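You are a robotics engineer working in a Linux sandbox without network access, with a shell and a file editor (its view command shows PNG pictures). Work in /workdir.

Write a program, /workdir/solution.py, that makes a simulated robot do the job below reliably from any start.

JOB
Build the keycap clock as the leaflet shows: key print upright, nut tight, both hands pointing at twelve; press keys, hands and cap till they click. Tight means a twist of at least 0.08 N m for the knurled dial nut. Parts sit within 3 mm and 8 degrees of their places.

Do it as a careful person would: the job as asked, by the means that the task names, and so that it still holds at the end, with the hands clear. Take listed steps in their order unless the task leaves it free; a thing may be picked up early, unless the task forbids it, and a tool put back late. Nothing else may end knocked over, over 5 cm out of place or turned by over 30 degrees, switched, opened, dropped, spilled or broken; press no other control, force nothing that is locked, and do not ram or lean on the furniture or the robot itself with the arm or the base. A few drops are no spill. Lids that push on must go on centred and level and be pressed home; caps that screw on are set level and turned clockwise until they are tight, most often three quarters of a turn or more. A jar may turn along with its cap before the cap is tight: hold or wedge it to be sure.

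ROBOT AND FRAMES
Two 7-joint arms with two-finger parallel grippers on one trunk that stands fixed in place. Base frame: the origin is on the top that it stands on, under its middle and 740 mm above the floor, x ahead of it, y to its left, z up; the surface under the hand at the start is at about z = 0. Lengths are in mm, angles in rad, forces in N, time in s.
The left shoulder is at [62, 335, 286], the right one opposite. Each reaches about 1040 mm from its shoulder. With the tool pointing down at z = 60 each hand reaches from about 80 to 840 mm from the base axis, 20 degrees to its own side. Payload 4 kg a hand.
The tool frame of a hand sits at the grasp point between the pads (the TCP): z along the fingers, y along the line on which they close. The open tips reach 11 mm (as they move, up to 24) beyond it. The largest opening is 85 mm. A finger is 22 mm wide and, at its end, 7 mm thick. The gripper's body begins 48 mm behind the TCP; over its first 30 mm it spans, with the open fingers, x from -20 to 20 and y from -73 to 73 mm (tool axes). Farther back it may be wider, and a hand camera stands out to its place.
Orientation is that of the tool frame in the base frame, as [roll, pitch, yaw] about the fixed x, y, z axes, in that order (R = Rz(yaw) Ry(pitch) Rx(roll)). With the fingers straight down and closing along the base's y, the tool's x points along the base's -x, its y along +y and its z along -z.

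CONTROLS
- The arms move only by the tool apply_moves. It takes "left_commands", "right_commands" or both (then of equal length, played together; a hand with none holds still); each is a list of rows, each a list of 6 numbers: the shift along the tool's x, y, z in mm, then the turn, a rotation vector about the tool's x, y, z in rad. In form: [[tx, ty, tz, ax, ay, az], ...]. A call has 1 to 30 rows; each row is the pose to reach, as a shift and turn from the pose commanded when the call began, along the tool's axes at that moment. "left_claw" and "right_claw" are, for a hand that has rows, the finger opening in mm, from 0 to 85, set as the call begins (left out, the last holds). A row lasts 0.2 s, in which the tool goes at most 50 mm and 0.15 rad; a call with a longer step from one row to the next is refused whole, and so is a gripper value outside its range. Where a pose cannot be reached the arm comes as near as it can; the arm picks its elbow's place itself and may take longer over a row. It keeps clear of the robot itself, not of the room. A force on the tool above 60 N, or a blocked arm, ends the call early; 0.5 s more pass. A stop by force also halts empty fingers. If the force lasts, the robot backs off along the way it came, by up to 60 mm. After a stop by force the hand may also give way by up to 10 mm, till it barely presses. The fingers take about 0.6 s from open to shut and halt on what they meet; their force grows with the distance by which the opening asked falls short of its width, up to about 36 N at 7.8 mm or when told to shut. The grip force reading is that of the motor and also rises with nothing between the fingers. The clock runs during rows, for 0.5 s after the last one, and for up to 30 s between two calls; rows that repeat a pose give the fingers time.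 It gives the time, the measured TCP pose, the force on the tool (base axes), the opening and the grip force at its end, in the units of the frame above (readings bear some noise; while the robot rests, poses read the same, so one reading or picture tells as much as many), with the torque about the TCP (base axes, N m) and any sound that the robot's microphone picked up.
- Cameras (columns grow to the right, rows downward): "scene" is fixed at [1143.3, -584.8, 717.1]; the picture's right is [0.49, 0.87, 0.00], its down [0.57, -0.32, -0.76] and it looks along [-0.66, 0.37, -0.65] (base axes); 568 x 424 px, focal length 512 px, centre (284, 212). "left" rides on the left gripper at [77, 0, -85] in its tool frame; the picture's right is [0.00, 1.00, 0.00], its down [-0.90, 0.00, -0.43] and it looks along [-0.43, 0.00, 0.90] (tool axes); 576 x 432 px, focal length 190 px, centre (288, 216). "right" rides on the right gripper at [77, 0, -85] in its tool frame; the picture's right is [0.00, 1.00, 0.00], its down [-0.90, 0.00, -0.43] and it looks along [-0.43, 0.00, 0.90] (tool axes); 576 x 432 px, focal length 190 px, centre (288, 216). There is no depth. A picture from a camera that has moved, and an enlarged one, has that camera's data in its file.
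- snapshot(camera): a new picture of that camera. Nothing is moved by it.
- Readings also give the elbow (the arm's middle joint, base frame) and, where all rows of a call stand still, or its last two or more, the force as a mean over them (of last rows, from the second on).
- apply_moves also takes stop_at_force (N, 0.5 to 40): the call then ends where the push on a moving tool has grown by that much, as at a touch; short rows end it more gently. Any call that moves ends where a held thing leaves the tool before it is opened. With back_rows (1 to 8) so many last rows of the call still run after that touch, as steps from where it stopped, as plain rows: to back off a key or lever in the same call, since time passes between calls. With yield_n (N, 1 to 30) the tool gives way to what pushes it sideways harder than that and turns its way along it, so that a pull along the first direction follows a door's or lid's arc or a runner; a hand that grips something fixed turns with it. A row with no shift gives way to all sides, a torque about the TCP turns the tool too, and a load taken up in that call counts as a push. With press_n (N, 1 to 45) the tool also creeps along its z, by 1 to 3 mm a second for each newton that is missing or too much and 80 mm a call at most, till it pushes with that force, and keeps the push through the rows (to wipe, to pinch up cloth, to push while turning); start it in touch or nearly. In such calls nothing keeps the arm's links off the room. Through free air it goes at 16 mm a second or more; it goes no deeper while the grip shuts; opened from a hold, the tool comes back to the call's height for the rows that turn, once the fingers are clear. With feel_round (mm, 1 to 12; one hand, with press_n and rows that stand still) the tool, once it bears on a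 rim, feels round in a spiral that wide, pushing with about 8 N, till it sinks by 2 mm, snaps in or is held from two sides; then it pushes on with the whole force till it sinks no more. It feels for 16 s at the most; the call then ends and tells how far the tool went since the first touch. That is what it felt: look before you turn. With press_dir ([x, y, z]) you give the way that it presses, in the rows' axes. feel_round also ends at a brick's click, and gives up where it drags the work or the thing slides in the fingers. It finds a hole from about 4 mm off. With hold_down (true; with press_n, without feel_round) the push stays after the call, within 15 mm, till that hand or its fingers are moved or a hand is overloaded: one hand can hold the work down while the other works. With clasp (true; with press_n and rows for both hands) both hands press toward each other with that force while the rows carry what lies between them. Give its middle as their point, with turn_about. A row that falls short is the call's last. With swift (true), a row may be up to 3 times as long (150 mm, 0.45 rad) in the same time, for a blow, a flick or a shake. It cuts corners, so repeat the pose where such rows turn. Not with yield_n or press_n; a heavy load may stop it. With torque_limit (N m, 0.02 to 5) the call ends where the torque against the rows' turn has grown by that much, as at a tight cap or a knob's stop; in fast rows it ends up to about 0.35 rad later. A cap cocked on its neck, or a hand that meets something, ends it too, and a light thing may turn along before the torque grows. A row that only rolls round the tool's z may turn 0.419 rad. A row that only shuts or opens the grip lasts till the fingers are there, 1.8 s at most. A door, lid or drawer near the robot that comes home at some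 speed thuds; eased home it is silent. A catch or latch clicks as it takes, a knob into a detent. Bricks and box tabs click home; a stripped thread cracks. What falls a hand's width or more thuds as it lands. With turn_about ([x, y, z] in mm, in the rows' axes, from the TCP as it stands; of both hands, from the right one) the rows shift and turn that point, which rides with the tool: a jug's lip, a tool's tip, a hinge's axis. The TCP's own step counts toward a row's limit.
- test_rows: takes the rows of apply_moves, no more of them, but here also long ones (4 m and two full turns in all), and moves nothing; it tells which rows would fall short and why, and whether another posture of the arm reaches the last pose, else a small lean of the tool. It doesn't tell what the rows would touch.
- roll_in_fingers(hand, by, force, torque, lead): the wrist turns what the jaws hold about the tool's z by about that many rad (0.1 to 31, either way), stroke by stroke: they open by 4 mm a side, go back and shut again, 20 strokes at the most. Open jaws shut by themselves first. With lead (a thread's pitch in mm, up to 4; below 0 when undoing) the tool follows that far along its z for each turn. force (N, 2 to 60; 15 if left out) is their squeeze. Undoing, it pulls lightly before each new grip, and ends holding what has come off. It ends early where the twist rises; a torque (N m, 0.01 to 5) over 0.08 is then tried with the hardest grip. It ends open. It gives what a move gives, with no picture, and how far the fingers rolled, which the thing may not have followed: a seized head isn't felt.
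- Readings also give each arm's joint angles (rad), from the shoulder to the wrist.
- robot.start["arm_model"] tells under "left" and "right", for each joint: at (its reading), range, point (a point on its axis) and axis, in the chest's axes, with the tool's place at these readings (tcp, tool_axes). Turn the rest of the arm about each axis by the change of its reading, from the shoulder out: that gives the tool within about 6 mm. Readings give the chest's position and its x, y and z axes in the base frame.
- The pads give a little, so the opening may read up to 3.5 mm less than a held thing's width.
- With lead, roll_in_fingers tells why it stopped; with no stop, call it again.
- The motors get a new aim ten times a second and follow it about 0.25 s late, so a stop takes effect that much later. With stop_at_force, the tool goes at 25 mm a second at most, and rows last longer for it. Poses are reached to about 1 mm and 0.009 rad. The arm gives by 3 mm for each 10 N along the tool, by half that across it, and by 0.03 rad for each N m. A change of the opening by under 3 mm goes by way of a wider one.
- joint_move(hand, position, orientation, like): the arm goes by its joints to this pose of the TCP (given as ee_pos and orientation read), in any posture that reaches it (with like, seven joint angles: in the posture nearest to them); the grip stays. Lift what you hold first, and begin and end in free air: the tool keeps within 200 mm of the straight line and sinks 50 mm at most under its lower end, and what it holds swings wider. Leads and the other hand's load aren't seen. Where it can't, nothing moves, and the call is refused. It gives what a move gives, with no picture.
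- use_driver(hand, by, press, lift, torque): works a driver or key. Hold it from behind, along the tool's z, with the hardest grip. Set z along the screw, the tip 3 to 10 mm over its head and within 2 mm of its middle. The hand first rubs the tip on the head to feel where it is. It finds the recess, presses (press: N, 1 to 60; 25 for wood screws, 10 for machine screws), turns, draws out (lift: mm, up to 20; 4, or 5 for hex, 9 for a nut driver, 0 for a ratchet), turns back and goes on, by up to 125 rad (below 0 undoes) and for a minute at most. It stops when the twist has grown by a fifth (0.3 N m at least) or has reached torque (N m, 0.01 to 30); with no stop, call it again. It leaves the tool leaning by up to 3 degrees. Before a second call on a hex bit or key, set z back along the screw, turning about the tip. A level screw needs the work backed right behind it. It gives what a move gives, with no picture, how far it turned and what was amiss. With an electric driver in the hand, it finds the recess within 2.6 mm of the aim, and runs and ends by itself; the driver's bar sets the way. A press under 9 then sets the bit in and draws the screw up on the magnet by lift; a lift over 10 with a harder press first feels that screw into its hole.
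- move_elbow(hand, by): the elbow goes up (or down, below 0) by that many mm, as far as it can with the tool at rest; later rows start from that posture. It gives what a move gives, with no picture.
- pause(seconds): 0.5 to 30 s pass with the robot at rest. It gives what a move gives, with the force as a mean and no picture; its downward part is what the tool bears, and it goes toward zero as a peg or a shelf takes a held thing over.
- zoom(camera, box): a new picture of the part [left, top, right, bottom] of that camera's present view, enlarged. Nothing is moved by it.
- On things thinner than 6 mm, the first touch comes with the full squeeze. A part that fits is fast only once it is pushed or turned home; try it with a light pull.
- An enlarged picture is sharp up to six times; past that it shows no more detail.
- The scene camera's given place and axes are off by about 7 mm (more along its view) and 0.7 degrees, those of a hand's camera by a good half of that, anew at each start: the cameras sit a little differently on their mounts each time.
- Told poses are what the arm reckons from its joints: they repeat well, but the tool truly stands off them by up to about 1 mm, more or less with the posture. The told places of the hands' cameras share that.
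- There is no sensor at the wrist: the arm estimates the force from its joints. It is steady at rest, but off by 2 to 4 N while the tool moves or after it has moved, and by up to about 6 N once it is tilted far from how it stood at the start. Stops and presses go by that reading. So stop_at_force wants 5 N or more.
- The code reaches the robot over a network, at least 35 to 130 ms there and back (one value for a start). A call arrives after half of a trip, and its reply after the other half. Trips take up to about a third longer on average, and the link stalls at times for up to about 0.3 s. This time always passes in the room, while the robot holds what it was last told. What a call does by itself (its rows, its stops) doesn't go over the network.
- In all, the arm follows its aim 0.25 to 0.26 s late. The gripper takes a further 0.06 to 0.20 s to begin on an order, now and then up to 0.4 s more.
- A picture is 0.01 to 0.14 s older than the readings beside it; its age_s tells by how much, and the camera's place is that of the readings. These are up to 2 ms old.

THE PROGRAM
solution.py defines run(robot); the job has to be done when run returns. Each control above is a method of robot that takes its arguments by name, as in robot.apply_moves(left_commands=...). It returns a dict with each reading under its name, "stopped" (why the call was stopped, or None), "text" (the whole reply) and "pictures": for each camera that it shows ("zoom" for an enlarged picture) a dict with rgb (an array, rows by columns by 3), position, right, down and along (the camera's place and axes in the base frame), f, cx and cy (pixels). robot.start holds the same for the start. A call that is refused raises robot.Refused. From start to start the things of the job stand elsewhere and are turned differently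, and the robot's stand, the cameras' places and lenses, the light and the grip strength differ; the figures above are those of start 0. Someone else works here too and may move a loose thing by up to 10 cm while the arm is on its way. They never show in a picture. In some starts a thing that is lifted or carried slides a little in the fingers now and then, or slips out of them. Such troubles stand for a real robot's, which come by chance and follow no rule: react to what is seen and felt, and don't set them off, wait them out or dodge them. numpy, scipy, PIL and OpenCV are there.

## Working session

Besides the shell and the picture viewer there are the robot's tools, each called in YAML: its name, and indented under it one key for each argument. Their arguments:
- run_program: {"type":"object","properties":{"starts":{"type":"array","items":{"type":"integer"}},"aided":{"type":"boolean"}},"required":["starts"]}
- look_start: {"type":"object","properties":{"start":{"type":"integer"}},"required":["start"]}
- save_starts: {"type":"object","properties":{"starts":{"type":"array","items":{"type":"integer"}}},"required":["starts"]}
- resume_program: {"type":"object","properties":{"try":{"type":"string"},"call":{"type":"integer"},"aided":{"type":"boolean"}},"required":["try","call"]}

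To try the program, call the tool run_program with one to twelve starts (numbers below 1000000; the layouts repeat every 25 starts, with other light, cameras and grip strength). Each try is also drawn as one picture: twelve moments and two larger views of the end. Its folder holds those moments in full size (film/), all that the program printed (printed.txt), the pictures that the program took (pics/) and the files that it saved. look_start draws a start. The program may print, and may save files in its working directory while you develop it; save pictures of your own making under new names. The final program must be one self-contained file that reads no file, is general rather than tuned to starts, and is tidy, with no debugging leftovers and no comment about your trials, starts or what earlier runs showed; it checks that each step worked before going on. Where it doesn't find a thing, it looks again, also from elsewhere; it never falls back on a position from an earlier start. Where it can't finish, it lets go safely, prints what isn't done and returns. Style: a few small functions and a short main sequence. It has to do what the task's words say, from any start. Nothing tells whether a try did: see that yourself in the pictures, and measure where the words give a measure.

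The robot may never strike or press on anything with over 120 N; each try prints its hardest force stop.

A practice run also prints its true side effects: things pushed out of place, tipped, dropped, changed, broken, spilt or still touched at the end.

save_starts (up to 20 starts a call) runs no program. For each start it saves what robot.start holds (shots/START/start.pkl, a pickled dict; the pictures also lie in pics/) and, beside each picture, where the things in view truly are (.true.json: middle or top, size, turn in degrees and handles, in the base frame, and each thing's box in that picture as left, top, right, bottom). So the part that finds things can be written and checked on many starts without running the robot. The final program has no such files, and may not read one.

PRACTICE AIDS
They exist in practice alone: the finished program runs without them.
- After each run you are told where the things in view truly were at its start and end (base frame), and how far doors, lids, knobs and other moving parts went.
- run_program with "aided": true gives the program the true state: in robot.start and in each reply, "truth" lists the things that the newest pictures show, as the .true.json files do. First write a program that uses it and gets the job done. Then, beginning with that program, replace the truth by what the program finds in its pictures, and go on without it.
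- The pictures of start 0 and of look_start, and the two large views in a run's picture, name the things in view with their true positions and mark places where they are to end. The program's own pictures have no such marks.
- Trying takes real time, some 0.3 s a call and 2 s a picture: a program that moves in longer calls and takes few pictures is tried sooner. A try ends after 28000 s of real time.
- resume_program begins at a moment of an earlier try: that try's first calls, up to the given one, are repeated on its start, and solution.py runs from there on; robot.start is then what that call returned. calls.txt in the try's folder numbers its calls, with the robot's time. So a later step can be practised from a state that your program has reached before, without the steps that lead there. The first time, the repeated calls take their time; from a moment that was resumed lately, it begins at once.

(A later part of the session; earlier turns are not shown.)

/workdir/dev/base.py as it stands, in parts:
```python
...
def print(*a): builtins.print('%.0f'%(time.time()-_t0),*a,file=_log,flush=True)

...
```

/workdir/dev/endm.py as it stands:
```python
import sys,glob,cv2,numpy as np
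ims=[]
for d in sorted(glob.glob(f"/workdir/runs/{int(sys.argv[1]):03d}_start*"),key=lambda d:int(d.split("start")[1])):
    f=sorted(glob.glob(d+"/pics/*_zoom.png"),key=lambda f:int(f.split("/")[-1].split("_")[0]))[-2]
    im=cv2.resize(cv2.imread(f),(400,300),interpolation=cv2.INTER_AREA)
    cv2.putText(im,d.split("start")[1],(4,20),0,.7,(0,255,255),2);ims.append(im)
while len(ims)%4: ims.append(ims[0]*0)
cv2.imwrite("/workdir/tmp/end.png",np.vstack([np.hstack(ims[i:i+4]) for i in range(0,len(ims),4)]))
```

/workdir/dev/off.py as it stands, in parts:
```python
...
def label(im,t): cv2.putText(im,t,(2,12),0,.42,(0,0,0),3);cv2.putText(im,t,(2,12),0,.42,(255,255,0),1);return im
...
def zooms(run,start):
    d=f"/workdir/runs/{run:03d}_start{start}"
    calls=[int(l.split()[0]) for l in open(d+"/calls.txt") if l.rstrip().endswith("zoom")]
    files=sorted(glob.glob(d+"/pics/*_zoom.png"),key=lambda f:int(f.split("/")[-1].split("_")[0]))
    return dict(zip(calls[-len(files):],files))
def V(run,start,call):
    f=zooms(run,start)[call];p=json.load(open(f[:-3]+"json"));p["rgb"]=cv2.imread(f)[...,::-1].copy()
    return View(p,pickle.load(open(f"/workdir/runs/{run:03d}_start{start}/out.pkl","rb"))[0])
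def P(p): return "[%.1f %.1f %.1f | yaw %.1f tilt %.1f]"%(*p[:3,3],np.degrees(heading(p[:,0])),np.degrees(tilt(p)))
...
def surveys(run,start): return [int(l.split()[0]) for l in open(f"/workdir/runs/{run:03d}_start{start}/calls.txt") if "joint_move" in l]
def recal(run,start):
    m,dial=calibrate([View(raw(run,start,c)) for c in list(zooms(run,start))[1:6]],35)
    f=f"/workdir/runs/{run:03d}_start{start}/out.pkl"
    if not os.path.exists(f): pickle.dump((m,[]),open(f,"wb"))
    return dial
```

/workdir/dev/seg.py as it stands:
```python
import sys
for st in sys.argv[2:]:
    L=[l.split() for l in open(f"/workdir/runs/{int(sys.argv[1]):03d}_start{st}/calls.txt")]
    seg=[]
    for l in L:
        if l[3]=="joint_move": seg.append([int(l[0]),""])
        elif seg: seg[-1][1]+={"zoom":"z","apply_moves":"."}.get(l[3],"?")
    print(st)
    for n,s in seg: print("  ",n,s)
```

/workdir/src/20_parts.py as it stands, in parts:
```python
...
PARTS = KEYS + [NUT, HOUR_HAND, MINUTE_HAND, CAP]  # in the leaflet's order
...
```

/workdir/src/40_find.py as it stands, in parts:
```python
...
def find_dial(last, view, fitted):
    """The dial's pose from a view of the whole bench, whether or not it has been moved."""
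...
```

run_program:
  starts: [2516,2615,2722,2800,2917,3004,3109,3201,3323,3418,3511,3614]

```text
start 2516: the program ran to its end; ended at 1027 s after 711 calls; force stops 0; side effects: none; picture: runs/033_start2516/film.png
truly, at the start (base frame, mm): round clock dial middle [520.0, -140.0, 38.0], turned 0.0 degrees; function keycap middle [647.0, -214.0, 16.0], turned 34.0 degrees; function keycap middle [300.0, -260.0, 16.0], turned -3.0 degrees; function keycap middle [841.0, -283.0, 16.0], turned -68.0 degrees; function keycap middle [224.0, -123.0, 16.0], turned 50.0 degrees; function keycap middle [386.0, -241.0, 16.0], turned -118.0 degrees; function keycap middle [758.0, -144.0, 16.0], turned -140.0 degrees; function keycap middle [300.0, -190.0, 16.0], turned 3.0 degrees; function keycap middle [849.0, -142.0, 16.0], turned 51.0 degrees; function keycap middle [707.0, -232.0, 16.0], turned 95.0 degrees; function keycap middle [317.0, -153.0, 16.0], turned -81.0 degrees; function keycap middle [744.0, -288.0, 16.0], turned 105.0 degrees; function keycap middle [253.0, -274.0, 16.0], turned 14.0 degrees; knurled dial nut middle [322.0, -55.0, 14.0], turned 28.0 degrees; hour hand middle [239.0, -59.0, 13.0], turned -10.0 degrees; minute hand middle [721.0, -57.0, 13.0], turned -14.0 degrees
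truly, at the end (base frame, mm): round clock dial middle [527.0, -143.0, 38.0], turned -13.0 degrees; function keycap middle [579.0, -94.0, 40.0], turned -12.0 degrees; function keycap middle [602.0, -129.0, 40.0], turned -13.0 degrees; function keycap middle [603.0, -170.0, 40.0], turned -13.0 degrees; function keycap middle [584.0, -207.0, 40.0], turned -13.0 degrees; function keycap middle [549.0, -229.0, 40.0], turned -13.0 degrees; function keycap middle [508.0, -231.0, 40.0], turned -13.0 degrees; function keycap middle [471.0, -212.0, 40.0], turned -13.0 degrees; function keycap middle [449.0, -177.0, 40.0], turned -13.0 degrees; function keycap middle [447.0, -135.0, 40.0], turned -13.0 degrees; function keycap middle [466.0, -99.0, 40.0], turned -12.0 degrees; function keycap middle [501.0, -76.0, 40.0], turned -13.0 degrees; function keycap middle [543.0, -75.0, 40.0], turned -13.0 degrees; knurled dial nut middle [525.0, -153.0, 38.0], turned -14.0 degrees; hour hand middle [529.0, -135.0, 48.0], turned -13.0 degrees; minute hand middle [532.0, -124.0, 57.0], turned -12.0 degrees

start 2615: the program ran to its end; ended at 1045 s after 706 calls; force stops 0; side effects: none; picture: runs/033_start2615/film.png
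truly, at the start (base frame, mm): round clock dial middle [520.0, -122.0, 38.0], turned -21.0 degrees; function keycap middle [685.0, -170.0, 16.0], turned 28.0 degrees; function keycap middle [394.0, -362.0, 7.0], turned -67.0 degrees; function keycap middle [850.0, -322.0, 16.0], turned -19.0 degrees; function keycap middle [194.0, -182.0, 16.0], turned -92.0 degrees; function keycap middle [347.0, -260.0, 16.0], turned -174.0 degrees; function keycap middle [758.0, -176.0, 16.0], turned -71.0 degrees; function keycap middle [300.0, -190.0, 16.0], turned 3.0 degrees; function keycap middle [813.0, -199.0, 16.0], turned 87.0 degrees; function keycap middle [647.0, -349.0, 7.0], turned 93.0 degrees; function keycap middle [360.0, -190.0, 16.0], turned -9.0 degrees; function keycap middle [765.0, -314.0, 16.0], turned -164.0 degrees; function keycap middle [195.0, -215.0, 16.0], turned 177.0 degrees; knurled dial nut middle [331.0, -111.0, 14.0], turned 138.0 degrees; hour hand middle [215.0, -92.0, 13.0], turned 28.0 degrees; minute hand middle [691.0, -84.0, 13.0], turned -24.0 degrees
truly, at the end (base frame, mm): round clock dial middle [522.0, -123.0, 38.0], turned -25.0 degrees; function keycap middle [583.0, -86.0, 40.0], turned -25.0 degrees; function keycap middle [597.0, -125.0, 40.0], turned -25.0 degrees; function keycap middle [590.0, -166.0, 40.0], turned -25.0 degrees; function keycap middle [563.0, -197.0, 40.0], turned -25.0 degrees; function keycap middle [524.0, -211.0, 40.0], turned -25.0 degrees; function keycap middle [484.0, -204.0, 40.0], turned -25.0 degrees; function keycap middle [452.0, -178.0, 40.0], turned -26.0 degrees; function keycap middle [438.0, -139.0, 40.0], turned -25.0 degrees; function keycap middle [445.0, -98.0, 40.0],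 turned -25.0 degrees; function keycap middle [472.0, -66.0, 40.0], turned -25.0 degrees; function keycap middle [511.0, -52.0, 40.0], turned -25.0 degrees; function keycap middle [551.0, -59.0, 40.0], turned -25.0 degrees; knurled dial nut middle [517.0, -132.0, 38.0], turned 112.0 degrees; hour hand middle [525.0, -115.0, 48.0], turned -25.0 degrees; minute hand middle [530.0, -105.0, 57.0], turned -25.0 degrees

start 2722: the program ran to its end; ended at 944 s after 652 calls; force stops 0; side effects: none; picture: runs/033_start2722/film.png
truly, at the start (base frame, mm): round clock dial middle [536.0, -222.0, 38.0], turned -4.0 degrees; function keycap middle [678.0, -173.0, 16.0], turned -149.0 degrees; function keycap middle [286.0, -227.0, 16.0], turned -171.0 degrees; function keycap middle [774.0, -231.0, 16.0], turned 79.0 degrees; function keycap middle [149.0, -178.0, 16.0], turned -45.0 degrees; function keycap middle [354.0, -298.0, 16.0], turned -99.0 degrees; function keycap middle [740.0, -190.0, 16.0], turned 8.0 degrees; function keycap middle [300.0, -190.0, 16.0], turned 3.0 degrees; function keycap middle [785.0, -185.0, 16.0], turned 13.0 degrees; function keycap middle [680.0, -260.0, 16.0], turned -10.0 degrees; function keycap middle [379.0, -193.0, 16.0], turned 57.0 degrees; function keycap middle [740.0, -260.0, 16.0], turned 2.0 degrees; function keycap middle [183.0, -325.0, 16.0], turned -78.0 degrees; knurled dial nut middle [316.0, -61.0, 14.0], turned 24.0 degrees; hour hand middle [258.0, -129.0, 13.0], turned 28.0 degrees; minute hand middle [676.0, -38.0, 13.0], turned -73.0 degrees
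truly, at the end (base frame, mm): round clock dial middle [535.0, -222.0, 38.0], turned -11.0 degrees; function keycap middle [586.0, -172.0, 40.0], turned -12.0 degrees; function keycap middle [609.0, -206.0, 40.0], turned -12.0 degrees; function keycap middle [611.0, -248.0, 40.0], turned -11.0 degrees; function keycap middle [593.0, -285.0, 40.0], turned -12.0 degrees; function keycap middle [558.0, -307.0, 40.0], turned -11.0 degrees; function keycap middle [517.0, -310.0, 40.0], turned -12.0 degrees; function keycap middle [480.0, -292.0, 40.0], turned -11.0 degrees; function keycap middle [457.0, -257.0, 40.0], turned -12.0 degrees; function keycap middle [454.0, -216.0, 40.0], turned -11.0 degrees; function keycap middle [473.0, -179.0, 40.0], turned -11.0 degrees; function keycap middle [507.0, -156.0, 40.0], turned -12.0 degrees; function keycap middle [549.0, -153.0, 40.0], turned -11.0 degrees; knurled dial nut middle [533.0, -232.0, 38.0], turned -20.0 degrees; hour hand middle [537.0, -213.0, 48.0], turned -12.0 degrees; minute hand middle [539.0, -203.0, 57.0], turned -12.0 degrees

start 2800: the program ran to its end; ended at 1031 s after 683 calls; force stops 0; side effects: none; picture: runs/033_start2800/film.png
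truly, at the start (base frame, mm): round clock dial middle [526.0, -135.0, 38.0], turned 2.0 degrees; function keycap middle [707.0, -159.0, 16.0], turned -38.0 degrees; function keycap middle [322.0, -296.0, 16.0], turned 172.0 degrees; function keycap middle [823.0, -278.0, 16.0], turned 52.0 degrees; function keycap middle [164.0, -198.0, 16.0], turned -52.0 degrees; function keycap middle [371.0, -262.0, 16.0], turned -13.0 degrees; function keycap middle [770.0, -181.0, 16.0], turned 133.0 degrees; function keycap middle [324.0, -149.0, 16.0], turned 19.0 degrees; function keycap middle [830.0, -202.0, 16.0], turned -88.0 degrees; function keycap middle [674.0, -299.0, 16.0], turned -9.0 degrees; function keycap middle [402.0, -215.0, 16.0], turned 54.0 degrees; function keycap middle [750.0, -246.0, 16.0], turned 4.0 degrees; function keycap middle [160.0, -257.0, 16.0], turned -153.0 degrees; knurled dial nut middle [367.0, -47.0, 14.0], turned 125.0 degrees; hour hand middle [294.0, -68.0, 13.0], turned 24.0 degrees; minute hand middle [678.0, -52.0, 13.0], turned 178.0 degrees
truly, at the end (base frame, mm): round clock dial middle [528.0, -135.0, 38.0], turned -11.0 degrees; function keycap middle [578.0, -84.0, 40.0], turned -10.0 degrees; function keycap middle [602.0, -118.0, 40.0], turned -10.0 degrees; function keycap middle [605.0, -160.0, 40.0], turned -11.0 degrees; function keycap middle [587.0, -197.0, 40.0], turned -10.0 degrees; function keycap middle [553.0, -220.0, 40.0], turned -11.0 degrees; function keycap middle [512.0, -223.0, 40.0], turned -10.0 degrees; function keycap middle [474.0, -206.0, 40.0], turned -11.0 degrees; function keycap middle [451.0, -171.0, 40.0], turned -10.0 degrees; function keycap middle [448.0, -130.0, 40.0], turned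 -10.0 degrees; function keycap middle [466.0, -93.0, 40.0], turned -10.0 degrees; function keycap middle [500.0, -69.0, 40.0], turned -10.0 degrees; function keycap middle [541.0, -66.0, 40.0], turned -11.0 degrees; knurled dial nut middle [526.0, -145.0, 38.0], turned 67.0 degrees; hour hand middle [530.0, -127.0, 48.0], turned -11.0 degrees; minute hand middle [532.0, -116.0, 57.0], turned -11.0 degrees

start 2917: the program ran to its end; ended at 1015 s after 708 calls; force stops 0; side effects: none; picture: runs/033_start2917/film.png
truly, at the start (base frame, mm): round clock dial middle [521.0, -127.0, 38.0], turned 0.0 degrees; function keycap middle [653.0, -215.0, 16.0], turned -108.0 degrees; function keycap middle [320.0, -247.0, 16.0], turned 27.0 degrees; function keycap middle [740.0, -346.0, 7.0], turned 56.0 degrees; function keycap middle [226.0, -211.0, 16.0], turned 63.0 degrees; function keycap middle [339.0, -302.0, 16.0], turned 69.0 degrees; function keycap middle [750.0, -166.0, 16.0], turned -45.0 degrees; function keycap middle [284.0, -157.0, 16.0], turned 164.0 degrees; function keycap middle [879.0, -223.0, 16.0], turned 18.0 degrees; function keycap middle [640.0, -333.0, 8.0], turned 172.0 degrees; function keycap middle [338.0, -185.0, 16.0], turned -159.0 degrees; function keycap middle [755.0, -286.0, 16.0], turned 154.0 degrees; function keycap middle [267.0, -296.0, 16.0], turned 126.0 degrees; knurled dial nut middle [367.0, -99.0, 14.0], turned -48.0 degrees; hour hand middle [292.0, -62.0, 13.0], turned -29.0 degrees; minute hand middle [666.0, -113.0, 13.0], turned 36.0 degrees
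truly, at the end (base frame, mm): round clock dial middle [520.0, -125.0, 38.0], turned 0.0 degrees; function keycap middle [560.0, -66.0, 40.0], turned 0.0 degrees; function keycap middle [590.0, -95.0, 40.0], turned 0.0 degrees; function keycap middle [600.0, -135.0, 40.0], turned 0.0 degrees; function keycap middle [589.0, -175.0, 40.0], turned 0.0 degrees; function keycap middle [560.0, -204.0, 40.0], turned 0.0 degrees; function keycap middle [520.0, -215.0, 40.0], turned 0.0 degrees; function keycap middle [480.0, -204.0, 40.0], turned 0.0 degrees; function keycap middle [451.0, -175.0, 40.0], turned 0.0 degrees; function keycap middle [440.0, -135.0, 40.0], turned 0.0 degrees; function keycap middle [451.0, -95.0, 40.0], turned 1.0 degrees; function keycap middle [480.0, -66.0, 40.0], turned 0.0 degrees; function keycap middle [520.0, -55.0, 40.0], turned 0.0 degrees; knurled dial nut middle [520.0, -135.0, 38.0], turned -56.0 degrees; hour hand middle [520.0, -116.0, 48.0], turned 0.0 degrees; minute hand middle [520.0, -106.0, 57.0], turned 0.0 degrees

start 3004: the program ran to its end; ended at 1061 s after 743 calls; force stops 0; side effects: none; picture: runs/033_start3004/film.png
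truly, at the start (base frame, mm): round clock dial middle [530.0, -139.0, 38.0], turned -1.0 degrees; function keycap middle [659.0, -220.0, 16.0], turned -133.0 degrees; function keycap middle [285.0, -234.0, 16.0], turned -36.0 degrees; function keycap middle [890.0, -250.0, 16.0], turned 59.0 degrees; function keycap middle [251.0, -151.0, 16.0], turned -75.0 degrees; function keycap middle [404.0, -236.0, 16.0], turned -88.0 degrees; function keycap middle [731.0, -153.0, 16.0], turned -29.0 degrees; function keycap middle [325.0, -125.0, 16.0], turned -14.0 degrees; function keycap middle [768.0, -145.0, 16.0], turned -40.0 degrees; function keycap middle [701.0, -327.0, 16.0], turned 14.0 degrees; function keycap middle [370.0, -214.0, 16.0], turned 159.0 degrees; function keycap middle [747.0, -314.0, 16.0], turned -178.0 degrees; function keycap middle [254.0, -273.0, 16.0], turned -72.0 degrees; knurled dial nut middle [387.0, -61.0, 14.0], turned -114.0 degrees; hour hand middle [264.0, -45.0, 13.0], turned -109.0 degrees; minute hand middle [696.0, -58.0, 13.0], turned -94.0 degrees
truly, at the end (base frame, mm): round clock dial middle [535.0, -130.0, 38.0], turned -6.0 degrees; function keycap middle [581.0, -75.0, 40.0], turned -6.0 degrees; function keycap middle [607.0, -108.0, 40.0], turned -6.0 degrees; function keycap middle [613.0, -149.0, 40.0], turned -6.0 degrees; function keycap middle [598.0, -187.0, 40.0], turned -7.0 degrees; function keycap middle [566.0, -213.0, 40.0], turned -6.0 degrees; function keycap middle [525.0, -219.0, 40.0], turned -7.0 degrees; function keycap middle [486.0, -204.0, 40.0], turned -6.0 degrees; function keycap middle [460.0, -172.0, 40.0], turned -6.0 degrees; function keycap middle [454.0, -131.0, 40.0], turned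 -7.0 degrees; function keycap middle [469.0, -92.0, 40.0], turned -7.0 degrees; function keycap middle [502.0, -66.0, 40.0], turned -6.0 degrees; function keycap middle [543.0, -60.0, 40.0], turned -6.0 degrees; knurled dial nut middle [534.0, -140.0, 38.0], turned -144.0 degrees; hour hand middle [536.0, -121.0, 48.0], turned -6.0 degrees; minute hand middle [537.0, -111.0, 57.0], turned -6.0 degrees

start 3109: the program ran to its end; ended at 1154 s after 829 calls; force stops 0; side effects: none; picture: runs/033_start3109/film.png
truly, at the start (base frame, mm): round clock dial middle [519.0, -150.0, 38.0], turned 0.0 degrees; function keycap middle [744.0, -135.0, 16.0], turned -120.0 degrees; function keycap middle [297.0, -331.0, 16.0], turned 34.0 degrees; function keycap middle [829.0, -277.0, 16.0], turned 24.0 degrees; function keycap middle [224.0, -228.0, 16.0], turned -155.0 degrees; function keycap middle [317.0, -243.0, 16.0], turned -85.0 degrees; function keycap middle [762.0, -178.0, 16.0], turned -43.0 degrees; function keycap middle [275.0, -228.0, 16.0], turned -32.0 degrees; function keycap middle [785.0, -138.0, 16.0], turned -71.0 degrees; function keycap middle [701.0, -314.0, 16.0], turned 15.0 degrees; function keycap middle [355.0, -155.0, 16.0], turned 19.0 degrees; function keycap middle [768.0, -256.0, 16.0], turned -41.0 degrees; function keycap middle [219.0, -299.0, 16.0], turned -4.0 degrees; knurled dial nut middle [373.0, -75.0, 14.0], turned 61.0 degrees; hour hand middle [235.0, -81.0, 13.0], turned 39.0 degrees; minute hand middle [694.0, -130.0, 13.0], turned 176.0 degrees
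truly, at the end (base frame, mm): round clock dial middle [520.0, -151.0, 38.0], turned -1.0 degrees; function keycap middle [561.0, -92.0, 40.0], turned -1.0 degrees; function keycap middle [590.0, -122.0, 40.0], turned -1.0 degrees; function keycap middle [600.0, -162.0, 40.0], turned -1.0 degrees; function keycap middle [589.0, -202.0, 40.0], turned -1.0 degrees; function keycap middle [559.0, -231.0, 40.0], turned -1.0 degrees; function keycap middle [519.0, -241.0, 40.0], turned -1.0 degrees; function keycap middle [479.0, -229.0, 40.0], turned -1.0 degrees; function keycap middle [450.0, -200.0, 40.0], turned -1.0 degrees; function keycap middle [440.0, -159.0, 40.0], turned -1.0 degrees; function keycap middle [452.0, -120.0, 40.0], turned -1.0 degrees; function keycap middle [481.0, -91.0, 40.0], turned -1.0 degrees; function keycap middle [522.0, -81.0, 40.0], turned -1.0 degrees; knurled dial nut middle [520.0, -161.0, 38.0], turned 42.0 degrees; hour hand middle [521.0, -142.0, 48.0], turned -1.0 degrees; minute hand middle [521.0, -132.0, 57.0], turned -1.0 degrees

start 3201: the program ran to its end; ended at 982 s after 648 calls; force stops 0; side effects: none; picture: runs/033_start3201/film.png
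truly, at the start (base frame, mm): round clock dial middle [496.0, -179.0, 38.0], turned -1.0 degrees; function keycap middle [682.0, -216.0, 16.0], turned 59.0 degrees; function keycap middle [315.0, -270.0, 16.0], turned 122.0 degrees; function keycap middle [842.0, -278.0, 16.0], turned -69.0 degrees; function keycap middle [250.0, -168.0, 16.0], turned 132.0 degrees; function keycap middle [369.0, -315.0, 16.0], turned -75.0 degrees; function keycap middle [732.0, -136.0, 16.0], turned 145.0 degrees; function keycap middle [322.0, -169.0, 16.0], turned -100.0 degrees; function keycap middle [770.0, -119.0, 16.0], turned -58.0 degrees; function keycap middle [691.0, -313.0, 16.0], turned 153.0 degrees; function keycap middle [360.0, -190.0, 16.0], turned -9.0 degrees; function keycap middle [723.0, -243.0, 16.0], turned -179.0 degrees; function keycap middle [278.0, -267.0, 16.0], turned -143.0 degrees; knurled dial nut middle [350.0, -100.0, 14.0], turned 0.0 degrees; hour hand middle [187.0, -106.0, 13.0], turned 121.0 degrees; minute hand middle [708.0, -66.0, 13.0], turned 160.0 degrees
truly, at the end (base frame, mm): round clock dial middle [484.0, -126.0, 38.0], turned -16.0 degrees; function keycap middle [539.0, -80.0, 40.0], turned -17.0 degrees; function keycap middle [559.0, -116.0, 40.0], turned -17.0 degrees; function keycap middle [558.0, -157.0, 40.0], turned -17.0 degrees; function keycap middle [537.0, -193.0, 40.0], turned -17.0 degrees; function keycap middle [500.0, -213.0, 40.0], turned -17.0 degrees; function keycap middle [459.0, -212.0, 40.0], turned -16.0 degrees; function keycap middle [424.0, -190.0, 40.0], turned -16.0 degrees; function keycap middle [404.0, -154.0, 40.0], turned -16.0 degrees; function keycap middle [405.0, -113.0,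 40.0], turned -17.0 degrees; function keycap middle [426.0, -77.0, 40.0], turned -17.0 degrees; function keycap middle [462.0, -57.0, 40.0], turned -16.0 degrees; function keycap middle [504.0, -58.0, 40.0], turned -17.0 degrees; knurled dial nut middle [481.0, -135.0, 38.0], turned -37.0 degrees; hour hand middle [487.0, -117.0, 48.0], turned -16.0 degrees; minute hand middle [490.0, -107.0, 57.0], turned -16.0 degrees

start 3323: the program ran to its end; ended at 1095 s after 744 calls; force stops 0; side effects: none; picture: runs/033_start3323/film.png
truly, at the start (base frame, mm): round clock dial middle [520.0, -140.0, 38.0], turned 0.0 degrees; function keycap middle [657.0, -223.0, 16.0], turned -144.0 degrees; function keycap middle [289.0, -269.0, 16.0], turned 116.0 degrees; function keycap middle [783.0, -347.0, 7.0], turned -179.0 degrees; function keycap middle [186.0, -232.0, 16.0], turned 72.0 degrees; function keycap middle [372.0, -307.0, 16.0], turned -95.0 degrees; function keycap middle [733.0, -166.0, 16.0], turned 31.0 degrees; function keycap middle [300.0, -190.0, 16.0], turned 3.0 degrees; function keycap middle [843.0, -233.0, 16.0], turned -126.0 degrees; function keycap middle [726.0, -358.0, 7.0], turned 1.0 degrees; function keycap middle [336.0, -215.0, 16.0], turned -139.0 degrees; function keycap middle [724.0, -299.0, 16.0], turned -159.0 degrees; function keycap middle [271.0, -306.0, 16.0], turned 94.0 degrees; knurled dial nut middle [323.0, -117.0, 14.0], turned -142.0 degrees; hour hand middle [214.0, -102.0, 13.0], turned 83.0 degrees; minute hand middle [661.0, -112.0, 13.0], turned 162.0 degrees
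truly, at the end (base frame, mm): round clock dial middle [519.0, -143.0, 38.0], turned 0.0 degrees; function keycap middle [560.0, -84.0, 40.0], turned 0.0 degrees; function keycap middle [589.0, -113.0, 40.0], turned 0.0 degrees; function keycap middle [599.0, -153.0, 40.0], turned 0.0 degrees; function keycap middle [588.0, -193.0, 40.0], turned 0.0 degrees; function keycap middle [559.0, -223.0, 40.0], turned 0.0 degrees; function keycap middle [519.0, -233.0, 40.0], turned 0.0 degrees; function keycap middle [479.0, -222.0, 40.0], turned 0.0 degrees; function keycap middle [450.0, -193.0, 40.0], turned 0.0 degrees; function keycap middle [439.0, -153.0, 40.0], turned 0.0 degrees; function keycap middle [450.0, -113.0, 40.0], turned 0.0 degrees; function keycap middle [480.0, -84.0, 40.0], turned -1.0 degrees; function keycap middle [520.0, -73.0, 40.0], turned 0.0 degrees; knurled dial nut middle [519.0, -153.0, 38.0], turned -152.0 degrees; hour hand middle [519.0, -135.0, 48.0], turned 0.0 degrees; minute hand middle [519.0, -124.0, 57.0], turned 0.0 degrees

start 3418: the program ran to its end; ended at 1045 s after 713 calls; force stops 0; side effects: none; picture: runs/033_start3418/film.png
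truly, at the start (base frame, mm): round clock dial middle [541.0, -169.0, 38.0], turned -91.0 degrees; function keycap middle [709.0, -193.0, 16.0], turned 106.0 degrees; function keycap middle [290.0, -291.0, 16.0], turned 48.0 degrees; function keycap middle [834.0, -312.0, 16.0], turned 78.0 degrees; function keycap middle [221.0, -150.0, 16.0], turned -16.0 degrees; function keycap middle [381.0, -273.0, 16.0], turned -132.0 degrees; function keycap middle [775.0, -222.0, 16.0], turned -148.0 degrees; function keycap middle [288.0, -188.0, 16.0], turned -121.0 degrees; function keycap middle [819.0, -218.0, 16.0], turned -177.0 degrees; function keycap middle [722.0, -238.0, 16.0], turned -89.0 degrees; function keycap middle [382.0, -162.0, 16.0], turned -42.0 degrees; function keycap middle [752.0, -359.0, 7.0], turned -173.0 degrees; function keycap middle [228.0, -281.0, 16.0], turned 39.0 degrees; knurled dial nut middle [350.0, -73.0, 14.0], turned -164.0 degrees; hour hand middle [292.0, -92.0, 13.0], turned 147.0 degrees; minute hand middle [736.0, -103.0, 13.0], turned 35.0 degrees
truly, at the end (base frame, mm): round clock dial middle [545.0, -165.0, 38.0], turned -98.0 degrees; function keycap middle [598.0, -212.0, 40.0], turned -97.0 degrees; function keycap middle [565.0, -237.0, 40.0], turned -98.0 degrees; function keycap middle [524.0, -243.0, 40.0], turned -97.0 degrees; function keycap middle [486.0, -227.0, 40.0], turned -98.0 degrees; function keycap middle [461.0, -194.0, 40.0], turned -98.0 degrees; function keycap middle [456.0, -153.0, 40.0], turned -98.0 degrees; function keycap middle [472.0, -114.0, 40.0], turned -98.0 degrees; function keycap middle [505.0, -89.0, 40.0], turned -97.0 degrees; function keycap middle [546.0, -84.0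, 40.0], turned -97.0 degrees; function keycap middle [584.0, -100.0, 40.0], turned -98.0 degrees; function keycap middle [609.0, -133.0, 40.0], turned -98.0 degrees; function keycap middle [614.0, -174.0, 40.0], turned -98.0 degrees; knurled dial nut middle [535.0, -163.0, 38.0], turned 169.0 degrees; hour hand middle [553.0, -166.0, 48.0], turned -97.0 degrees; minute hand middle [564.0, -167.0, 57.0], turned -98.0 degrees

start 3511: the program ran to its end; ended at 1076 s after 747 calls; force stops 0; side effects: none; picture: runs/033_start3511/film.png
truly, at the start (base frame, mm): round clock dial middle [525.0, -138.0, 38.0], turned -1.0 degrees; function keycap middle [704.0, -205.0, 16.0], turned 79.0 degrees; function keycap middle [300.0, -337.0, 8.0], turned -164.0 degrees; function keycap middle [829.0, -276.0, 16.0], turned 158.0 degrees; function keycap middle [269.0, -217.0, 16.0], turned -155.0 degrees; function keycap middle [389.0, -315.0, 16.0], turned 10.0 degrees; function keycap middle [738.0, -133.0, 16.0], turned -52.0 degrees; function keycap middle [305.0, -184.0, 16.0], turned 2.0 degrees; function keycap middle [864.0, -193.0, 16.0], turned -176.0 degrees; function keycap middle [663.0, -275.0, 16.0], turned -82.0 degrees; function keycap middle [352.0, -197.0, 16.0], turned -109.0 degrees; function keycap middle [744.0, -261.0, 16.0], turned 1.0 degrees; knurled dial nut middle [356.0, -95.0, 14.0], turned -1.0 degrees; hour hand middle [219.0, -98.0, 13.0], turned 92.0 degrees; minute hand middle [741.0, -77.0, 13.0], turned -116.0 degrees; centre cap middle [795.0, -35.0, 15.0], turned -53.0 degrees
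truly, at the end (base frame, mm): round clock dial middle [529.0, -131.0, 38.0], turned -12.0 degrees; function keycap middle [580.0, -81.0, 40.0], turned -12.0 degrees; function keycap middle [603.0, -116.0, 40.0], turned -12.0 degrees; function keycap middle [605.0, -157.0, 40.0], turned -12.0 degrees; function keycap middle [587.0, -194.0, 40.0], turned -12.0 degrees; function keycap middle [552.0, -217.0, 40.0], turned -11.0 degrees; function keycap middle [511.0, -219.0, 40.0], turned -12.0 degrees; function keycap middle [474.0, -200.0, 40.0], turned -12.0 degrees; function keycap middle [451.0, -166.0, 40.0], turned -12.0 degrees; function keycap middle [449.0, -125.0, 40.0], turned -12.0 degrees; function keycap middle [467.0, -88.0, 40.0], turned -11.0 degrees; function keycap middle [502.0, -65.0, 40.0], turned -12.0 degrees; function keycap middle [543.0, -62.0, 40.0], turned -11.0 degrees; knurled dial nut middle [527.0, -141.0, 38.0], turned -11.0 degrees; hour hand middle [531.0, -123.0, 48.0], turned -12.0 degrees; minute hand middle [533.0, -112.0, 57.0], turned -12.0 degrees

start 3614: the program ran to its end; ended at 994 s after 690 calls; force stops 0; side effects: none; picture: runs/033_start3614/film.png
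truly, at the start (base frame, mm): round clock dial middle [520.0, -140.0, 38.0], turned 0.0 degrees; function keycap middle [713.0, -235.0, 16.0], turned -125.0 degrees; function keycap middle [317.0, -354.0, 7.0], turned -177.0 degrees; function keycap middle [829.0, -273.0, 16.0], turned -126.0 degrees; function keycap middle [215.0, -216.0, 16.0], turned -65.0 degrees; function keycap middle [419.0, -344.0, 7.0], turned 175.0 degrees; function keycap middle [732.0, -160.0, 16.0], turned -158.0 degrees; function keycap middle [302.0, -216.0, 16.0], turned 87.0 degrees; function keycap middle [802.0, -213.0, 16.0], turned -19.0 degrees; function keycap middle [674.0, -358.0, 7.0], turned 64.0 degrees; function keycap middle [394.0, -184.0, 16.0], turned -138.0 degrees; function keycap middle [747.0, -312.0, 16.0], turned 99.0 degrees; function keycap middle [208.0, -317.0, 16.0], turned 128.0 degrees; knurled dial nut middle [375.0, -94.0, 14.0], turned -91.0 degrees; hour hand middle [288.0, -95.0, 13.0], turned 95.0 degrees; minute hand middle [666.0, -112.0, 13.0], turned -170.0 degrees
truly, at the end (base frame, mm): round clock dial middle [527.0, -143.0, 38.0], turned -17.0 degrees; function keycap middle [582.0, -98.0, 40.0], turned -17.0 degrees; function keycap middle [602.0, -134.0, 40.0], turned -16.0 degrees; function keycap middle [600.0, -176.0, 40.0], turned -17.0 degrees; function keycap middle [579.0, -211.0, 40.0], turned -17.0 degrees; function keycap middle [542.0, -230.0, 40.0], turned -17.0 degrees; function keycap middle [501.0, -229.0, 40.0], turned -17.0 degrees; function keycap middle [466.0, -208.0, 40.0], turned -17.0 degrees; function keycap middle [446.0, -171.0, 40.0], turned -17.0 degrees; function keycap middle [447.0, -130.0, 40.0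], turned -17.0 degrees; function keycap middle [469.0, -94.0, 40.0], turned -17.0 degrees; function keycap middle [505.0, -75.0, 40.0], turned -17.0 degrees; function keycap middle [547.0, -76.0, 40.0], turned -17.0 degrees; knurled dial nut middle [524.0, -153.0, 38.0], turned -130.0 degrees; hour hand middle [529.0, -135.0, 48.0], turned -17.0 degrees; minute hand middle [532.0, -125.0, 57.0], turned -16.0 degrees
```

```bash
cd /workdir && cmp solution.py old/final_d.py && cmp solution.py runs/033_start2516/solution.py && echo same; for d in runs/033_*; do echo -n "${d#*start}:$(grep -c joint_move $d/calls.txt)/$(wc -c <$d/printed.txt) "; done; echo; python dev/endm.py 33
for d in runs/033_*; do s=${d#*start}; python dev/seg.py 33 $s | awk 'NR==1{printf "%s: ",$0; next} NR>2 && ($2 !~ /zz\.\.\.\.\.+zz\.+$/) {printf "%s(%d)%s  ",$1,length($2),(length($2)<70?$2:"")} END{print ""}'; done
```

```text
same
2516:17/0 2615:18/0 2722:17/0 2800:18/0 2917:17/0 3004:19/0 3109:21/0 3201:17/0 3323:18/0 3418:18/0 3511:17/0 3614:17/0 
2516: 456(138)  
2615: 81(15)zzz.z..z..z....  485(106)  
2722: 431(109)  
2800: 17(16)zzz..z..z..z....  478(107)  
2917: 466(142)  
3004: 354(18)zzz.z..z.z........  492(19)zzz..z..z.z........  512(111)  
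3109: 310(18)zzz..z..z.z.......  329(13)zzz.z..z.....  343(12)zzz.z..z....  356(13)zzz..z..z....  545(172)  
3201: 424(109)  
3323: 288(20)zzz..z..z..z........  488(140)  
3418: 355(13)zzz.z..z.....  483(111)  
3511: 491(138)  
3614: 464(109)  
```

```bash
cd /workdir && cat > dev/t18.py <<'E'
exec(open("/workdir/dev/off.py").read())
cols=[]
for st,n in [(2615,81),(2800,17),(3004,354),(3004,492),(3109,310),(3109,329),(3109,343),(3109,356),(3323,288),(3418,355)]:
    Z=zooms(33,st);ks=[c for c in Z if c>n];col=[]
    for c in (ks[3],ks[5],ks[9]):
        im=cv2.imread(Z[c]);h,w=im.shape[:2];k=h//3;im=im[h//2-k:h//2+k,w//2-k:w//2+k]
        col.append(label(cv2.resize(im,(156,156),interpolation=cv2.INTER_AREA),f"{st}:{c}"))
    cols.append(np.vstack(col))
cv2.imwrite("tmp/a.png",np.hstack(cols))
dial=recal(33,3201);print(P(dial))
for k,n in enumerate(surveys(33,3201)[1:]):
    dial=find_dial(dial,V(33,3201,n+1),PARTS[:k]);print(n,dial[:2,3].round(),end="; ")
E
python dev/t18.py
```

```text
[477.4 -140.1 33.4 | yaw -1.3 tilt 0.0]
17 [ 477. -141.]; 45 [ 478. -141.]; 76 [ 478. -140.]; 123 [ 479. -140.]; 154 [ 480. -139.]; 185 [ 480. -139.]; 218 [ 480. -139.]; 250 [ 480. -139.]; 281 [ 480. -138.]; 312 [ 480. -138.]; 344 [ 480. -138.]; 375 [ 481. -138.]; 424 [ 481. -137.]; 534 [ 481. -136.]; 567 [ 481. -136.]; 601 [ 481. -135.]; 
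```

View /workdir/tmp/end.png

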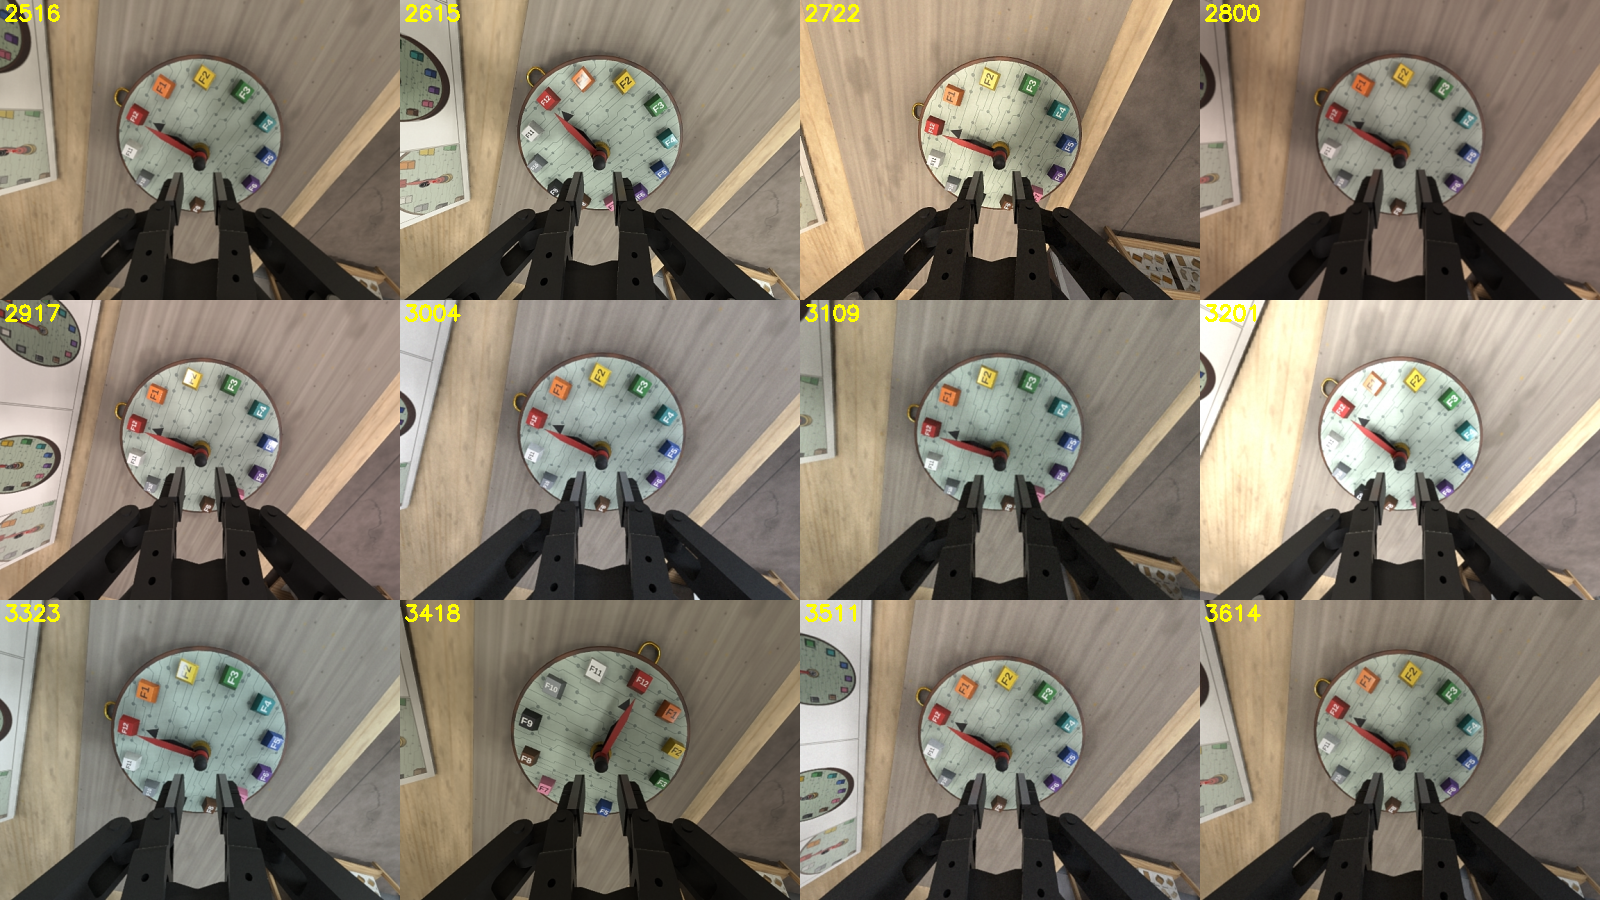

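View /workdir/tmp/a.png

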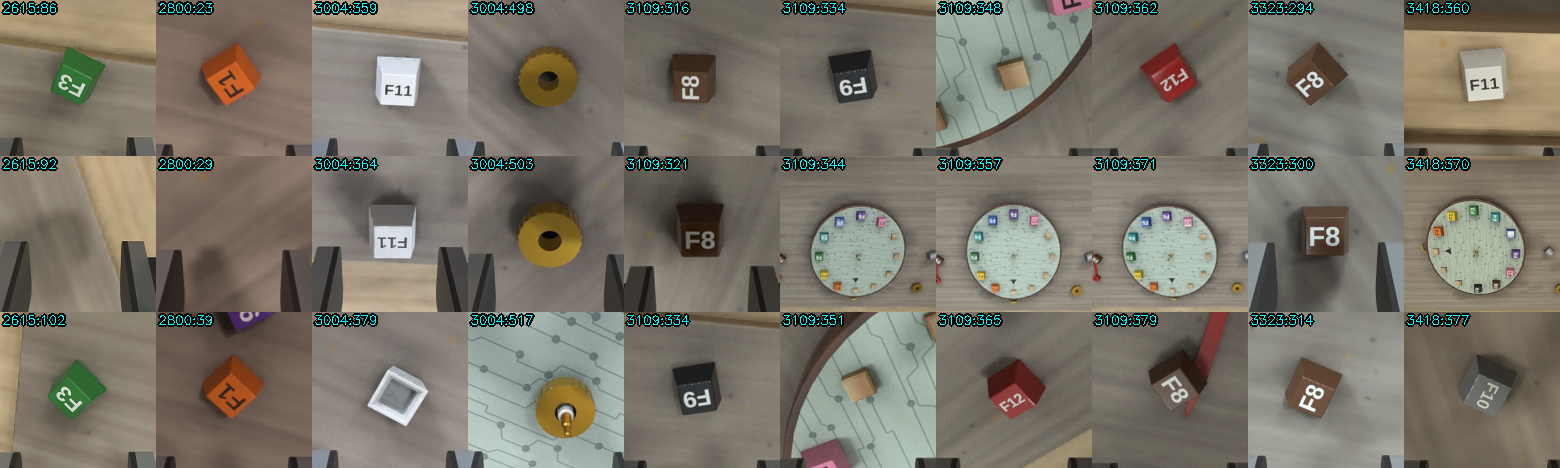

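```bash
cd /workdir
for s in 2917 3109 3323; do python - $s <<'E'
import sys,re
L=[l.split() for l in open(f"/workdir/runs/033_start{sys.argv[1]}/calls.txt")]
s="".join({"zoom":"z","apply_moves":".","joint_move":"j"}[l[3]] for l in L)
m=re.search(r"z\.(z\.\.zz\.+j)",s[s.index("z.z.z.z.z.z.z.z.z.z."):]);i=s.index("z.z.z.z.z.z.z.z.z.z.")+m.start(1)
print(sys.argv[1],L[i-1],s[i-12:i+10])
E
done
cat > dev/x.py <<'E'


def run(robot):
    def back(angle):
        robot.apply_moves(right_commands=[[0] * 6], right_claw=36)
        robot.apply_moves(right_commands=[[0, 0, 0, 0, 0, -a] for a in np.linspace(0, angle, 16)[1:].tolist()])
    def strokes(**k):
        return [robot.apply_moves(right_commands=[[0, 0, 0, 0, 0, 0.25]] * 2, **k)["right_moment"][2] for _ in range(16)]
    back(2.2 - robot.start["right_joint angles"][6])
    free, held = [], []
    for _ in range(3):
        free += strokes()
        back(4)
        robot.apply_moves(right_commands=[[0] * 6], right_claw=0)
        held += strokes(press_n=3)
        back(4)
    print("twist %.3f +- %.3f" % (np.mean(held) - np.mean(free), np.hypot(np.std(held), np.std(free)) / 48 ** .5),
          np.reshape(held, (3, 16)).mean(1).round(3), np.reshape(free, (3, 16)).mean(1).round(3))
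E
./build dev/x.py
```

```text
2917 ['601', '883.3', 's', 'apply_moves'] z.z.z.z.z.z.z..zz..jzz
3109 ['709', '999.8', 's', 'apply_moves'] ....z.z.z.z.z..zz...jz
3323 ['621', '931.0', 's', 'apply_moves'] z.z.z.z.z.z.z..zz..jzz
undefined set() 1156 lines
```

resume_program:
  try: "033_start3109"
  call: 709

```text
start 3109: the program ran to its end; ended at 1136 s after 113 calls; force stops 0; side effects: none; picture: runs/034_start3109/film.png
truly, at the start (base frame, mm): round clock dial middle [519.0, -150.0, 38.0], turned 0.0 degrees; function keycap middle [744.0, -135.0, 16.0], turned -120.0 degrees; function keycap middle [297.0, -331.0, 16.0], turned 34.0 degrees; function keycap middle [829.0, -277.0, 16.0], turned 24.0 degrees; function keycap middle [224.0, -228.0, 16.0], turned -155.0 degrees; function keycap middle [317.0, -243.0, 16.0], turned -85.0 degrees; function keycap middle [762.0, -178.0, 16.0], turned -43.0 degrees; function keycap middle [275.0, -228.0, 16.0], turned -32.0 degrees; function keycap middle [785.0, -138.0, 16.0], turned -71.0 degrees; function keycap middle [701.0, -314.0, 16.0], turned 15.0 degrees; function keycap middle [355.0, -155.0, 16.0], turned 19.0 degrees; function keycap middle [768.0, -256.0, 16.0], turned -41.0 degrees; function keycap middle [219.0, -299.0, 16.0], turned -4.0 degrees; knurled dial nut middle [373.0, -75.0, 14.0], turned 61.0 degrees; hour hand middle [235.0, -81.0, 13.0], turned 39.0 degrees; minute hand middle [694.0, -130.0, 13.0], turned 176.0 degrees
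truly, at the end (base frame, mm): round clock dial middle [528.0, -155.0, 38.0], turned -51.0 degrees; function keycap middle [599.0, -148.0, 40.0], turned -51.0 degrees; function keycap middle [595.0, -190.0, 40.0], turned -51.0 degrees; function keycap middle [570.0, -223.0, 40.0], turned -51.0 degrees; function keycap middle [533.0, -240.0, 40.0], turned -51.0 degrees; function keycap middle [492.0, -236.0, 40.0], turned -51.0 degrees; function keycap middle [458.0, -212.0, 40.0], turned -51.0 degrees; function keycap middle [441.0, -174.0, 40.0], turned -51.0 degrees; function keycap middle [445.0, -133.0, 40.0], turned -51.0 degrees; function keycap middle [470.0, -99.0, 40.0], turned -51.0 degrees; function keycap middle [507.0, -82.0, 40.0], turned -51.0 degrees; function keycap middle [549.0, -86.0, 40.0], turned -51.0 degrees; function keycap middle [582.0, -111.0, 40.0], turned -51.0 degrees; knurled dial nut middle [520.0, -161.0, 38.0], turned -7.0 degrees; hour hand middle [235.0, -81.0, 13.0], turned 39.0 degrees; minute hand middle [693.0, -129.0, 13.0], turned 177.0 degrees
twist 0.132 +- 0.020 [ 0.036  0.004 -0.016] [-0.133 -0.116 -0.123]
```

resume_program:
  try: "033_start2917"
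  call: 601

```text
start 2917: the program ran to its end; ended at 1021 s after 113 calls; force stops 0; side effects: none; picture: runs/035_start2917/film.png
truly, at the start (base frame, mm): round clock dial middle [521.0, -127.0, 38.0], turned 0.0 degrees; function keycap middle [653.0, -215.0, 16.0], turned -108.0 degrees; function keycap middle [320.0, -247.0, 16.0], turned 27.0 degrees; function keycap middle [740.0, -346.0, 7.0], turned 56.0 degrees; function keycap middle [226.0, -211.0, 16.0], turned 63.0 degrees; function keycap middle [339.0, -302.0, 16.0], turned 69.0 degrees; function keycap middle [750.0, -166.0, 16.0], turned -45.0 degrees; function keycap middle [284.0, -157.0, 16.0], turned 164.0 degrees; function keycap middle [879.0, -223.0, 16.0], turned 18.0 degrees; function keycap middle [640.0, -333.0, 8.0], turned 172.0 degrees; function keycap middle [338.0, -185.0, 16.0], turned -159.0 degrees; function keycap middle [755.0, -286.0, 16.0], turned 154.0 degrees; function keycap middle [267.0, -296.0, 16.0], turned 126.0 degrees; knurled dial nut middle [367.0, -99.0, 14.0], turned -48.0 degrees; hour hand middle [292.0, -62.0, 13.0], turned -29.0 degrees; minute hand middle [666.0, -113.0, 13.0], turned 36.0 degrees
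truly, at the end (base frame, mm): round clock dial middle [520.0, -125.0, 38.0], turned -1.0 degrees; function keycap middle [561.0, -66.0, 40.0], turned -1.0 degrees; function keycap middle [590.0, -96.0, 40.0], turned -1.0 degrees; function keycap middle [600.0, -136.0, 40.0], turned 0.0 degrees; function keycap middle [589.0, -176.0, 40.0], turned -1.0 degrees; function keycap middle [560.0, -204.0, 40.0], turned 0.0 degrees; function keycap middle [519.0, -215.0, 40.0], turned -1.0 degrees; function keycap middle [480.0, -204.0, 40.0], turned 0.0 degrees; function keycap middle [451.0, -174.0, 40.0], turned -1.0 degrees; function keycap middle [440.0, -134.0, 40.0], turned -1.0 degrees; function keycap middle [452.0, -94.0, 40.0], turned 0.0 degrees; function keycap middle [481.0, -65.0, 40.0], turned 0.0 degrees; function keycap middle [521.0, -55.0, 40.0], turned 0.0 degrees; knurled dial nut middle [520.0, -135.0, 38.0], turned -56.0 degrees; hour hand middle [292.0, -62.0, 13.0], turned -29.0 degrees; minute hand middle [666.0, -112.0, 13.0], turned 36.0 degrees
twist 0.118 +- 0.023 [ 0.004  0.036 -0.002] [-0.084 -0.117 -0.116]
```

resume_program:
  try: "033_start3323"
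  call: 621

```text
start 3323: the program ran to its end; ended at 1073 s after 113 calls; force stops 0; side effects: none; picture: runs/036_start3323/film.png
truly, at the start (base frame, mm): round clock dial middle [520.0, -140.0, 38.0], turned 0.0 degrees; function keycap middle [657.0, -223.0, 16.0], turned -144.0 degrees; function keycap middle [289.0, -269.0, 16.0], turned 116.0 degrees; function keycap middle [783.0, -347.0, 7.0], turned -179.0 degrees; function keycap middle [186.0, -232.0, 16.0], turned 72.0 degrees; function keycap middle [372.0, -307.0, 16.0], turned -95.0 degrees; function keycap middle [733.0, -166.0, 16.0], turned 31.0 degrees; function keycap middle [300.0, -190.0, 16.0], turned 3.0 degrees; function keycap middle [843.0, -233.0, 16.0], turned -126.0 degrees; function keycap middle [726.0, -358.0, 7.0], turned 1.0 degrees; function keycap middle [336.0, -215.0, 16.0], turned -139.0 degrees; function keycap middle [724.0, -299.0, 16.0], turned -159.0 degrees; function keycap middle [271.0, -306.0, 16.0], turned 94.0 degrees; knurled dial nut middle [323.0, -117.0, 14.0], turned -142.0 degrees; hour hand middle [214.0, -102.0, 13.0], turned 83.0 degrees; minute hand middle [661.0, -112.0, 13.0], turned 162.0 degrees
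truly, at the end (base frame, mm): round clock dial middle [519.0, -143.0, 38.0], turned -1.0 degrees; function keycap middle [560.0, -84.0, 40.0], turned -1.0 degrees; function keycap middle [589.0, -114.0, 40.0], turned -1.0 degrees; function keycap middle [599.0, -154.0, 40.0], turned -1.0 degrees; function keycap middle [587.0, -194.0, 40.0], turned -1.0 degrees; function keycap middle [558.0, -223.0, 40.0], turned -1.0 degrees; function keycap middle [517.0, -233.0, 40.0], turned -1.0 degrees; function keycap middle [478.0, -221.0, 40.0], turned -1.0 degrees; function keycap middle [449.0, -191.0, 40.0], turned -1.0 degrees; function keycap middle [439.0, -151.0, 40.0], turned -1.0 degrees; function keycap middle [451.0, -111.0, 40.0], turned -1.0 degrees; function keycap middle [481.0, -83.0, 40.0], turned -2.0 degrees; function keycap middle [521.0, -73.0, 40.0], turned -1.0 degrees; knurled dial nut middle [519.0, -153.0, 38.0], turned -153.0 degrees; hour hand middle [213.0, -102.0, 13.0], turned 83.0 degrees; minute hand middle [661.0, -112.0, 13.0], turned 162.0 degrees
twist 0.141 +- 0.023 [0.054 0.017 0.001] [-0.122 -0.117 -0.112]
```

```bash
cd /workdir && ./build && cmp solution.py old/final_d.py && cmp solution.py runs/033_start2516/solution.py && echo "clean file restored"
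```

```text
undefined set() 1156 lines
clean file restored
```

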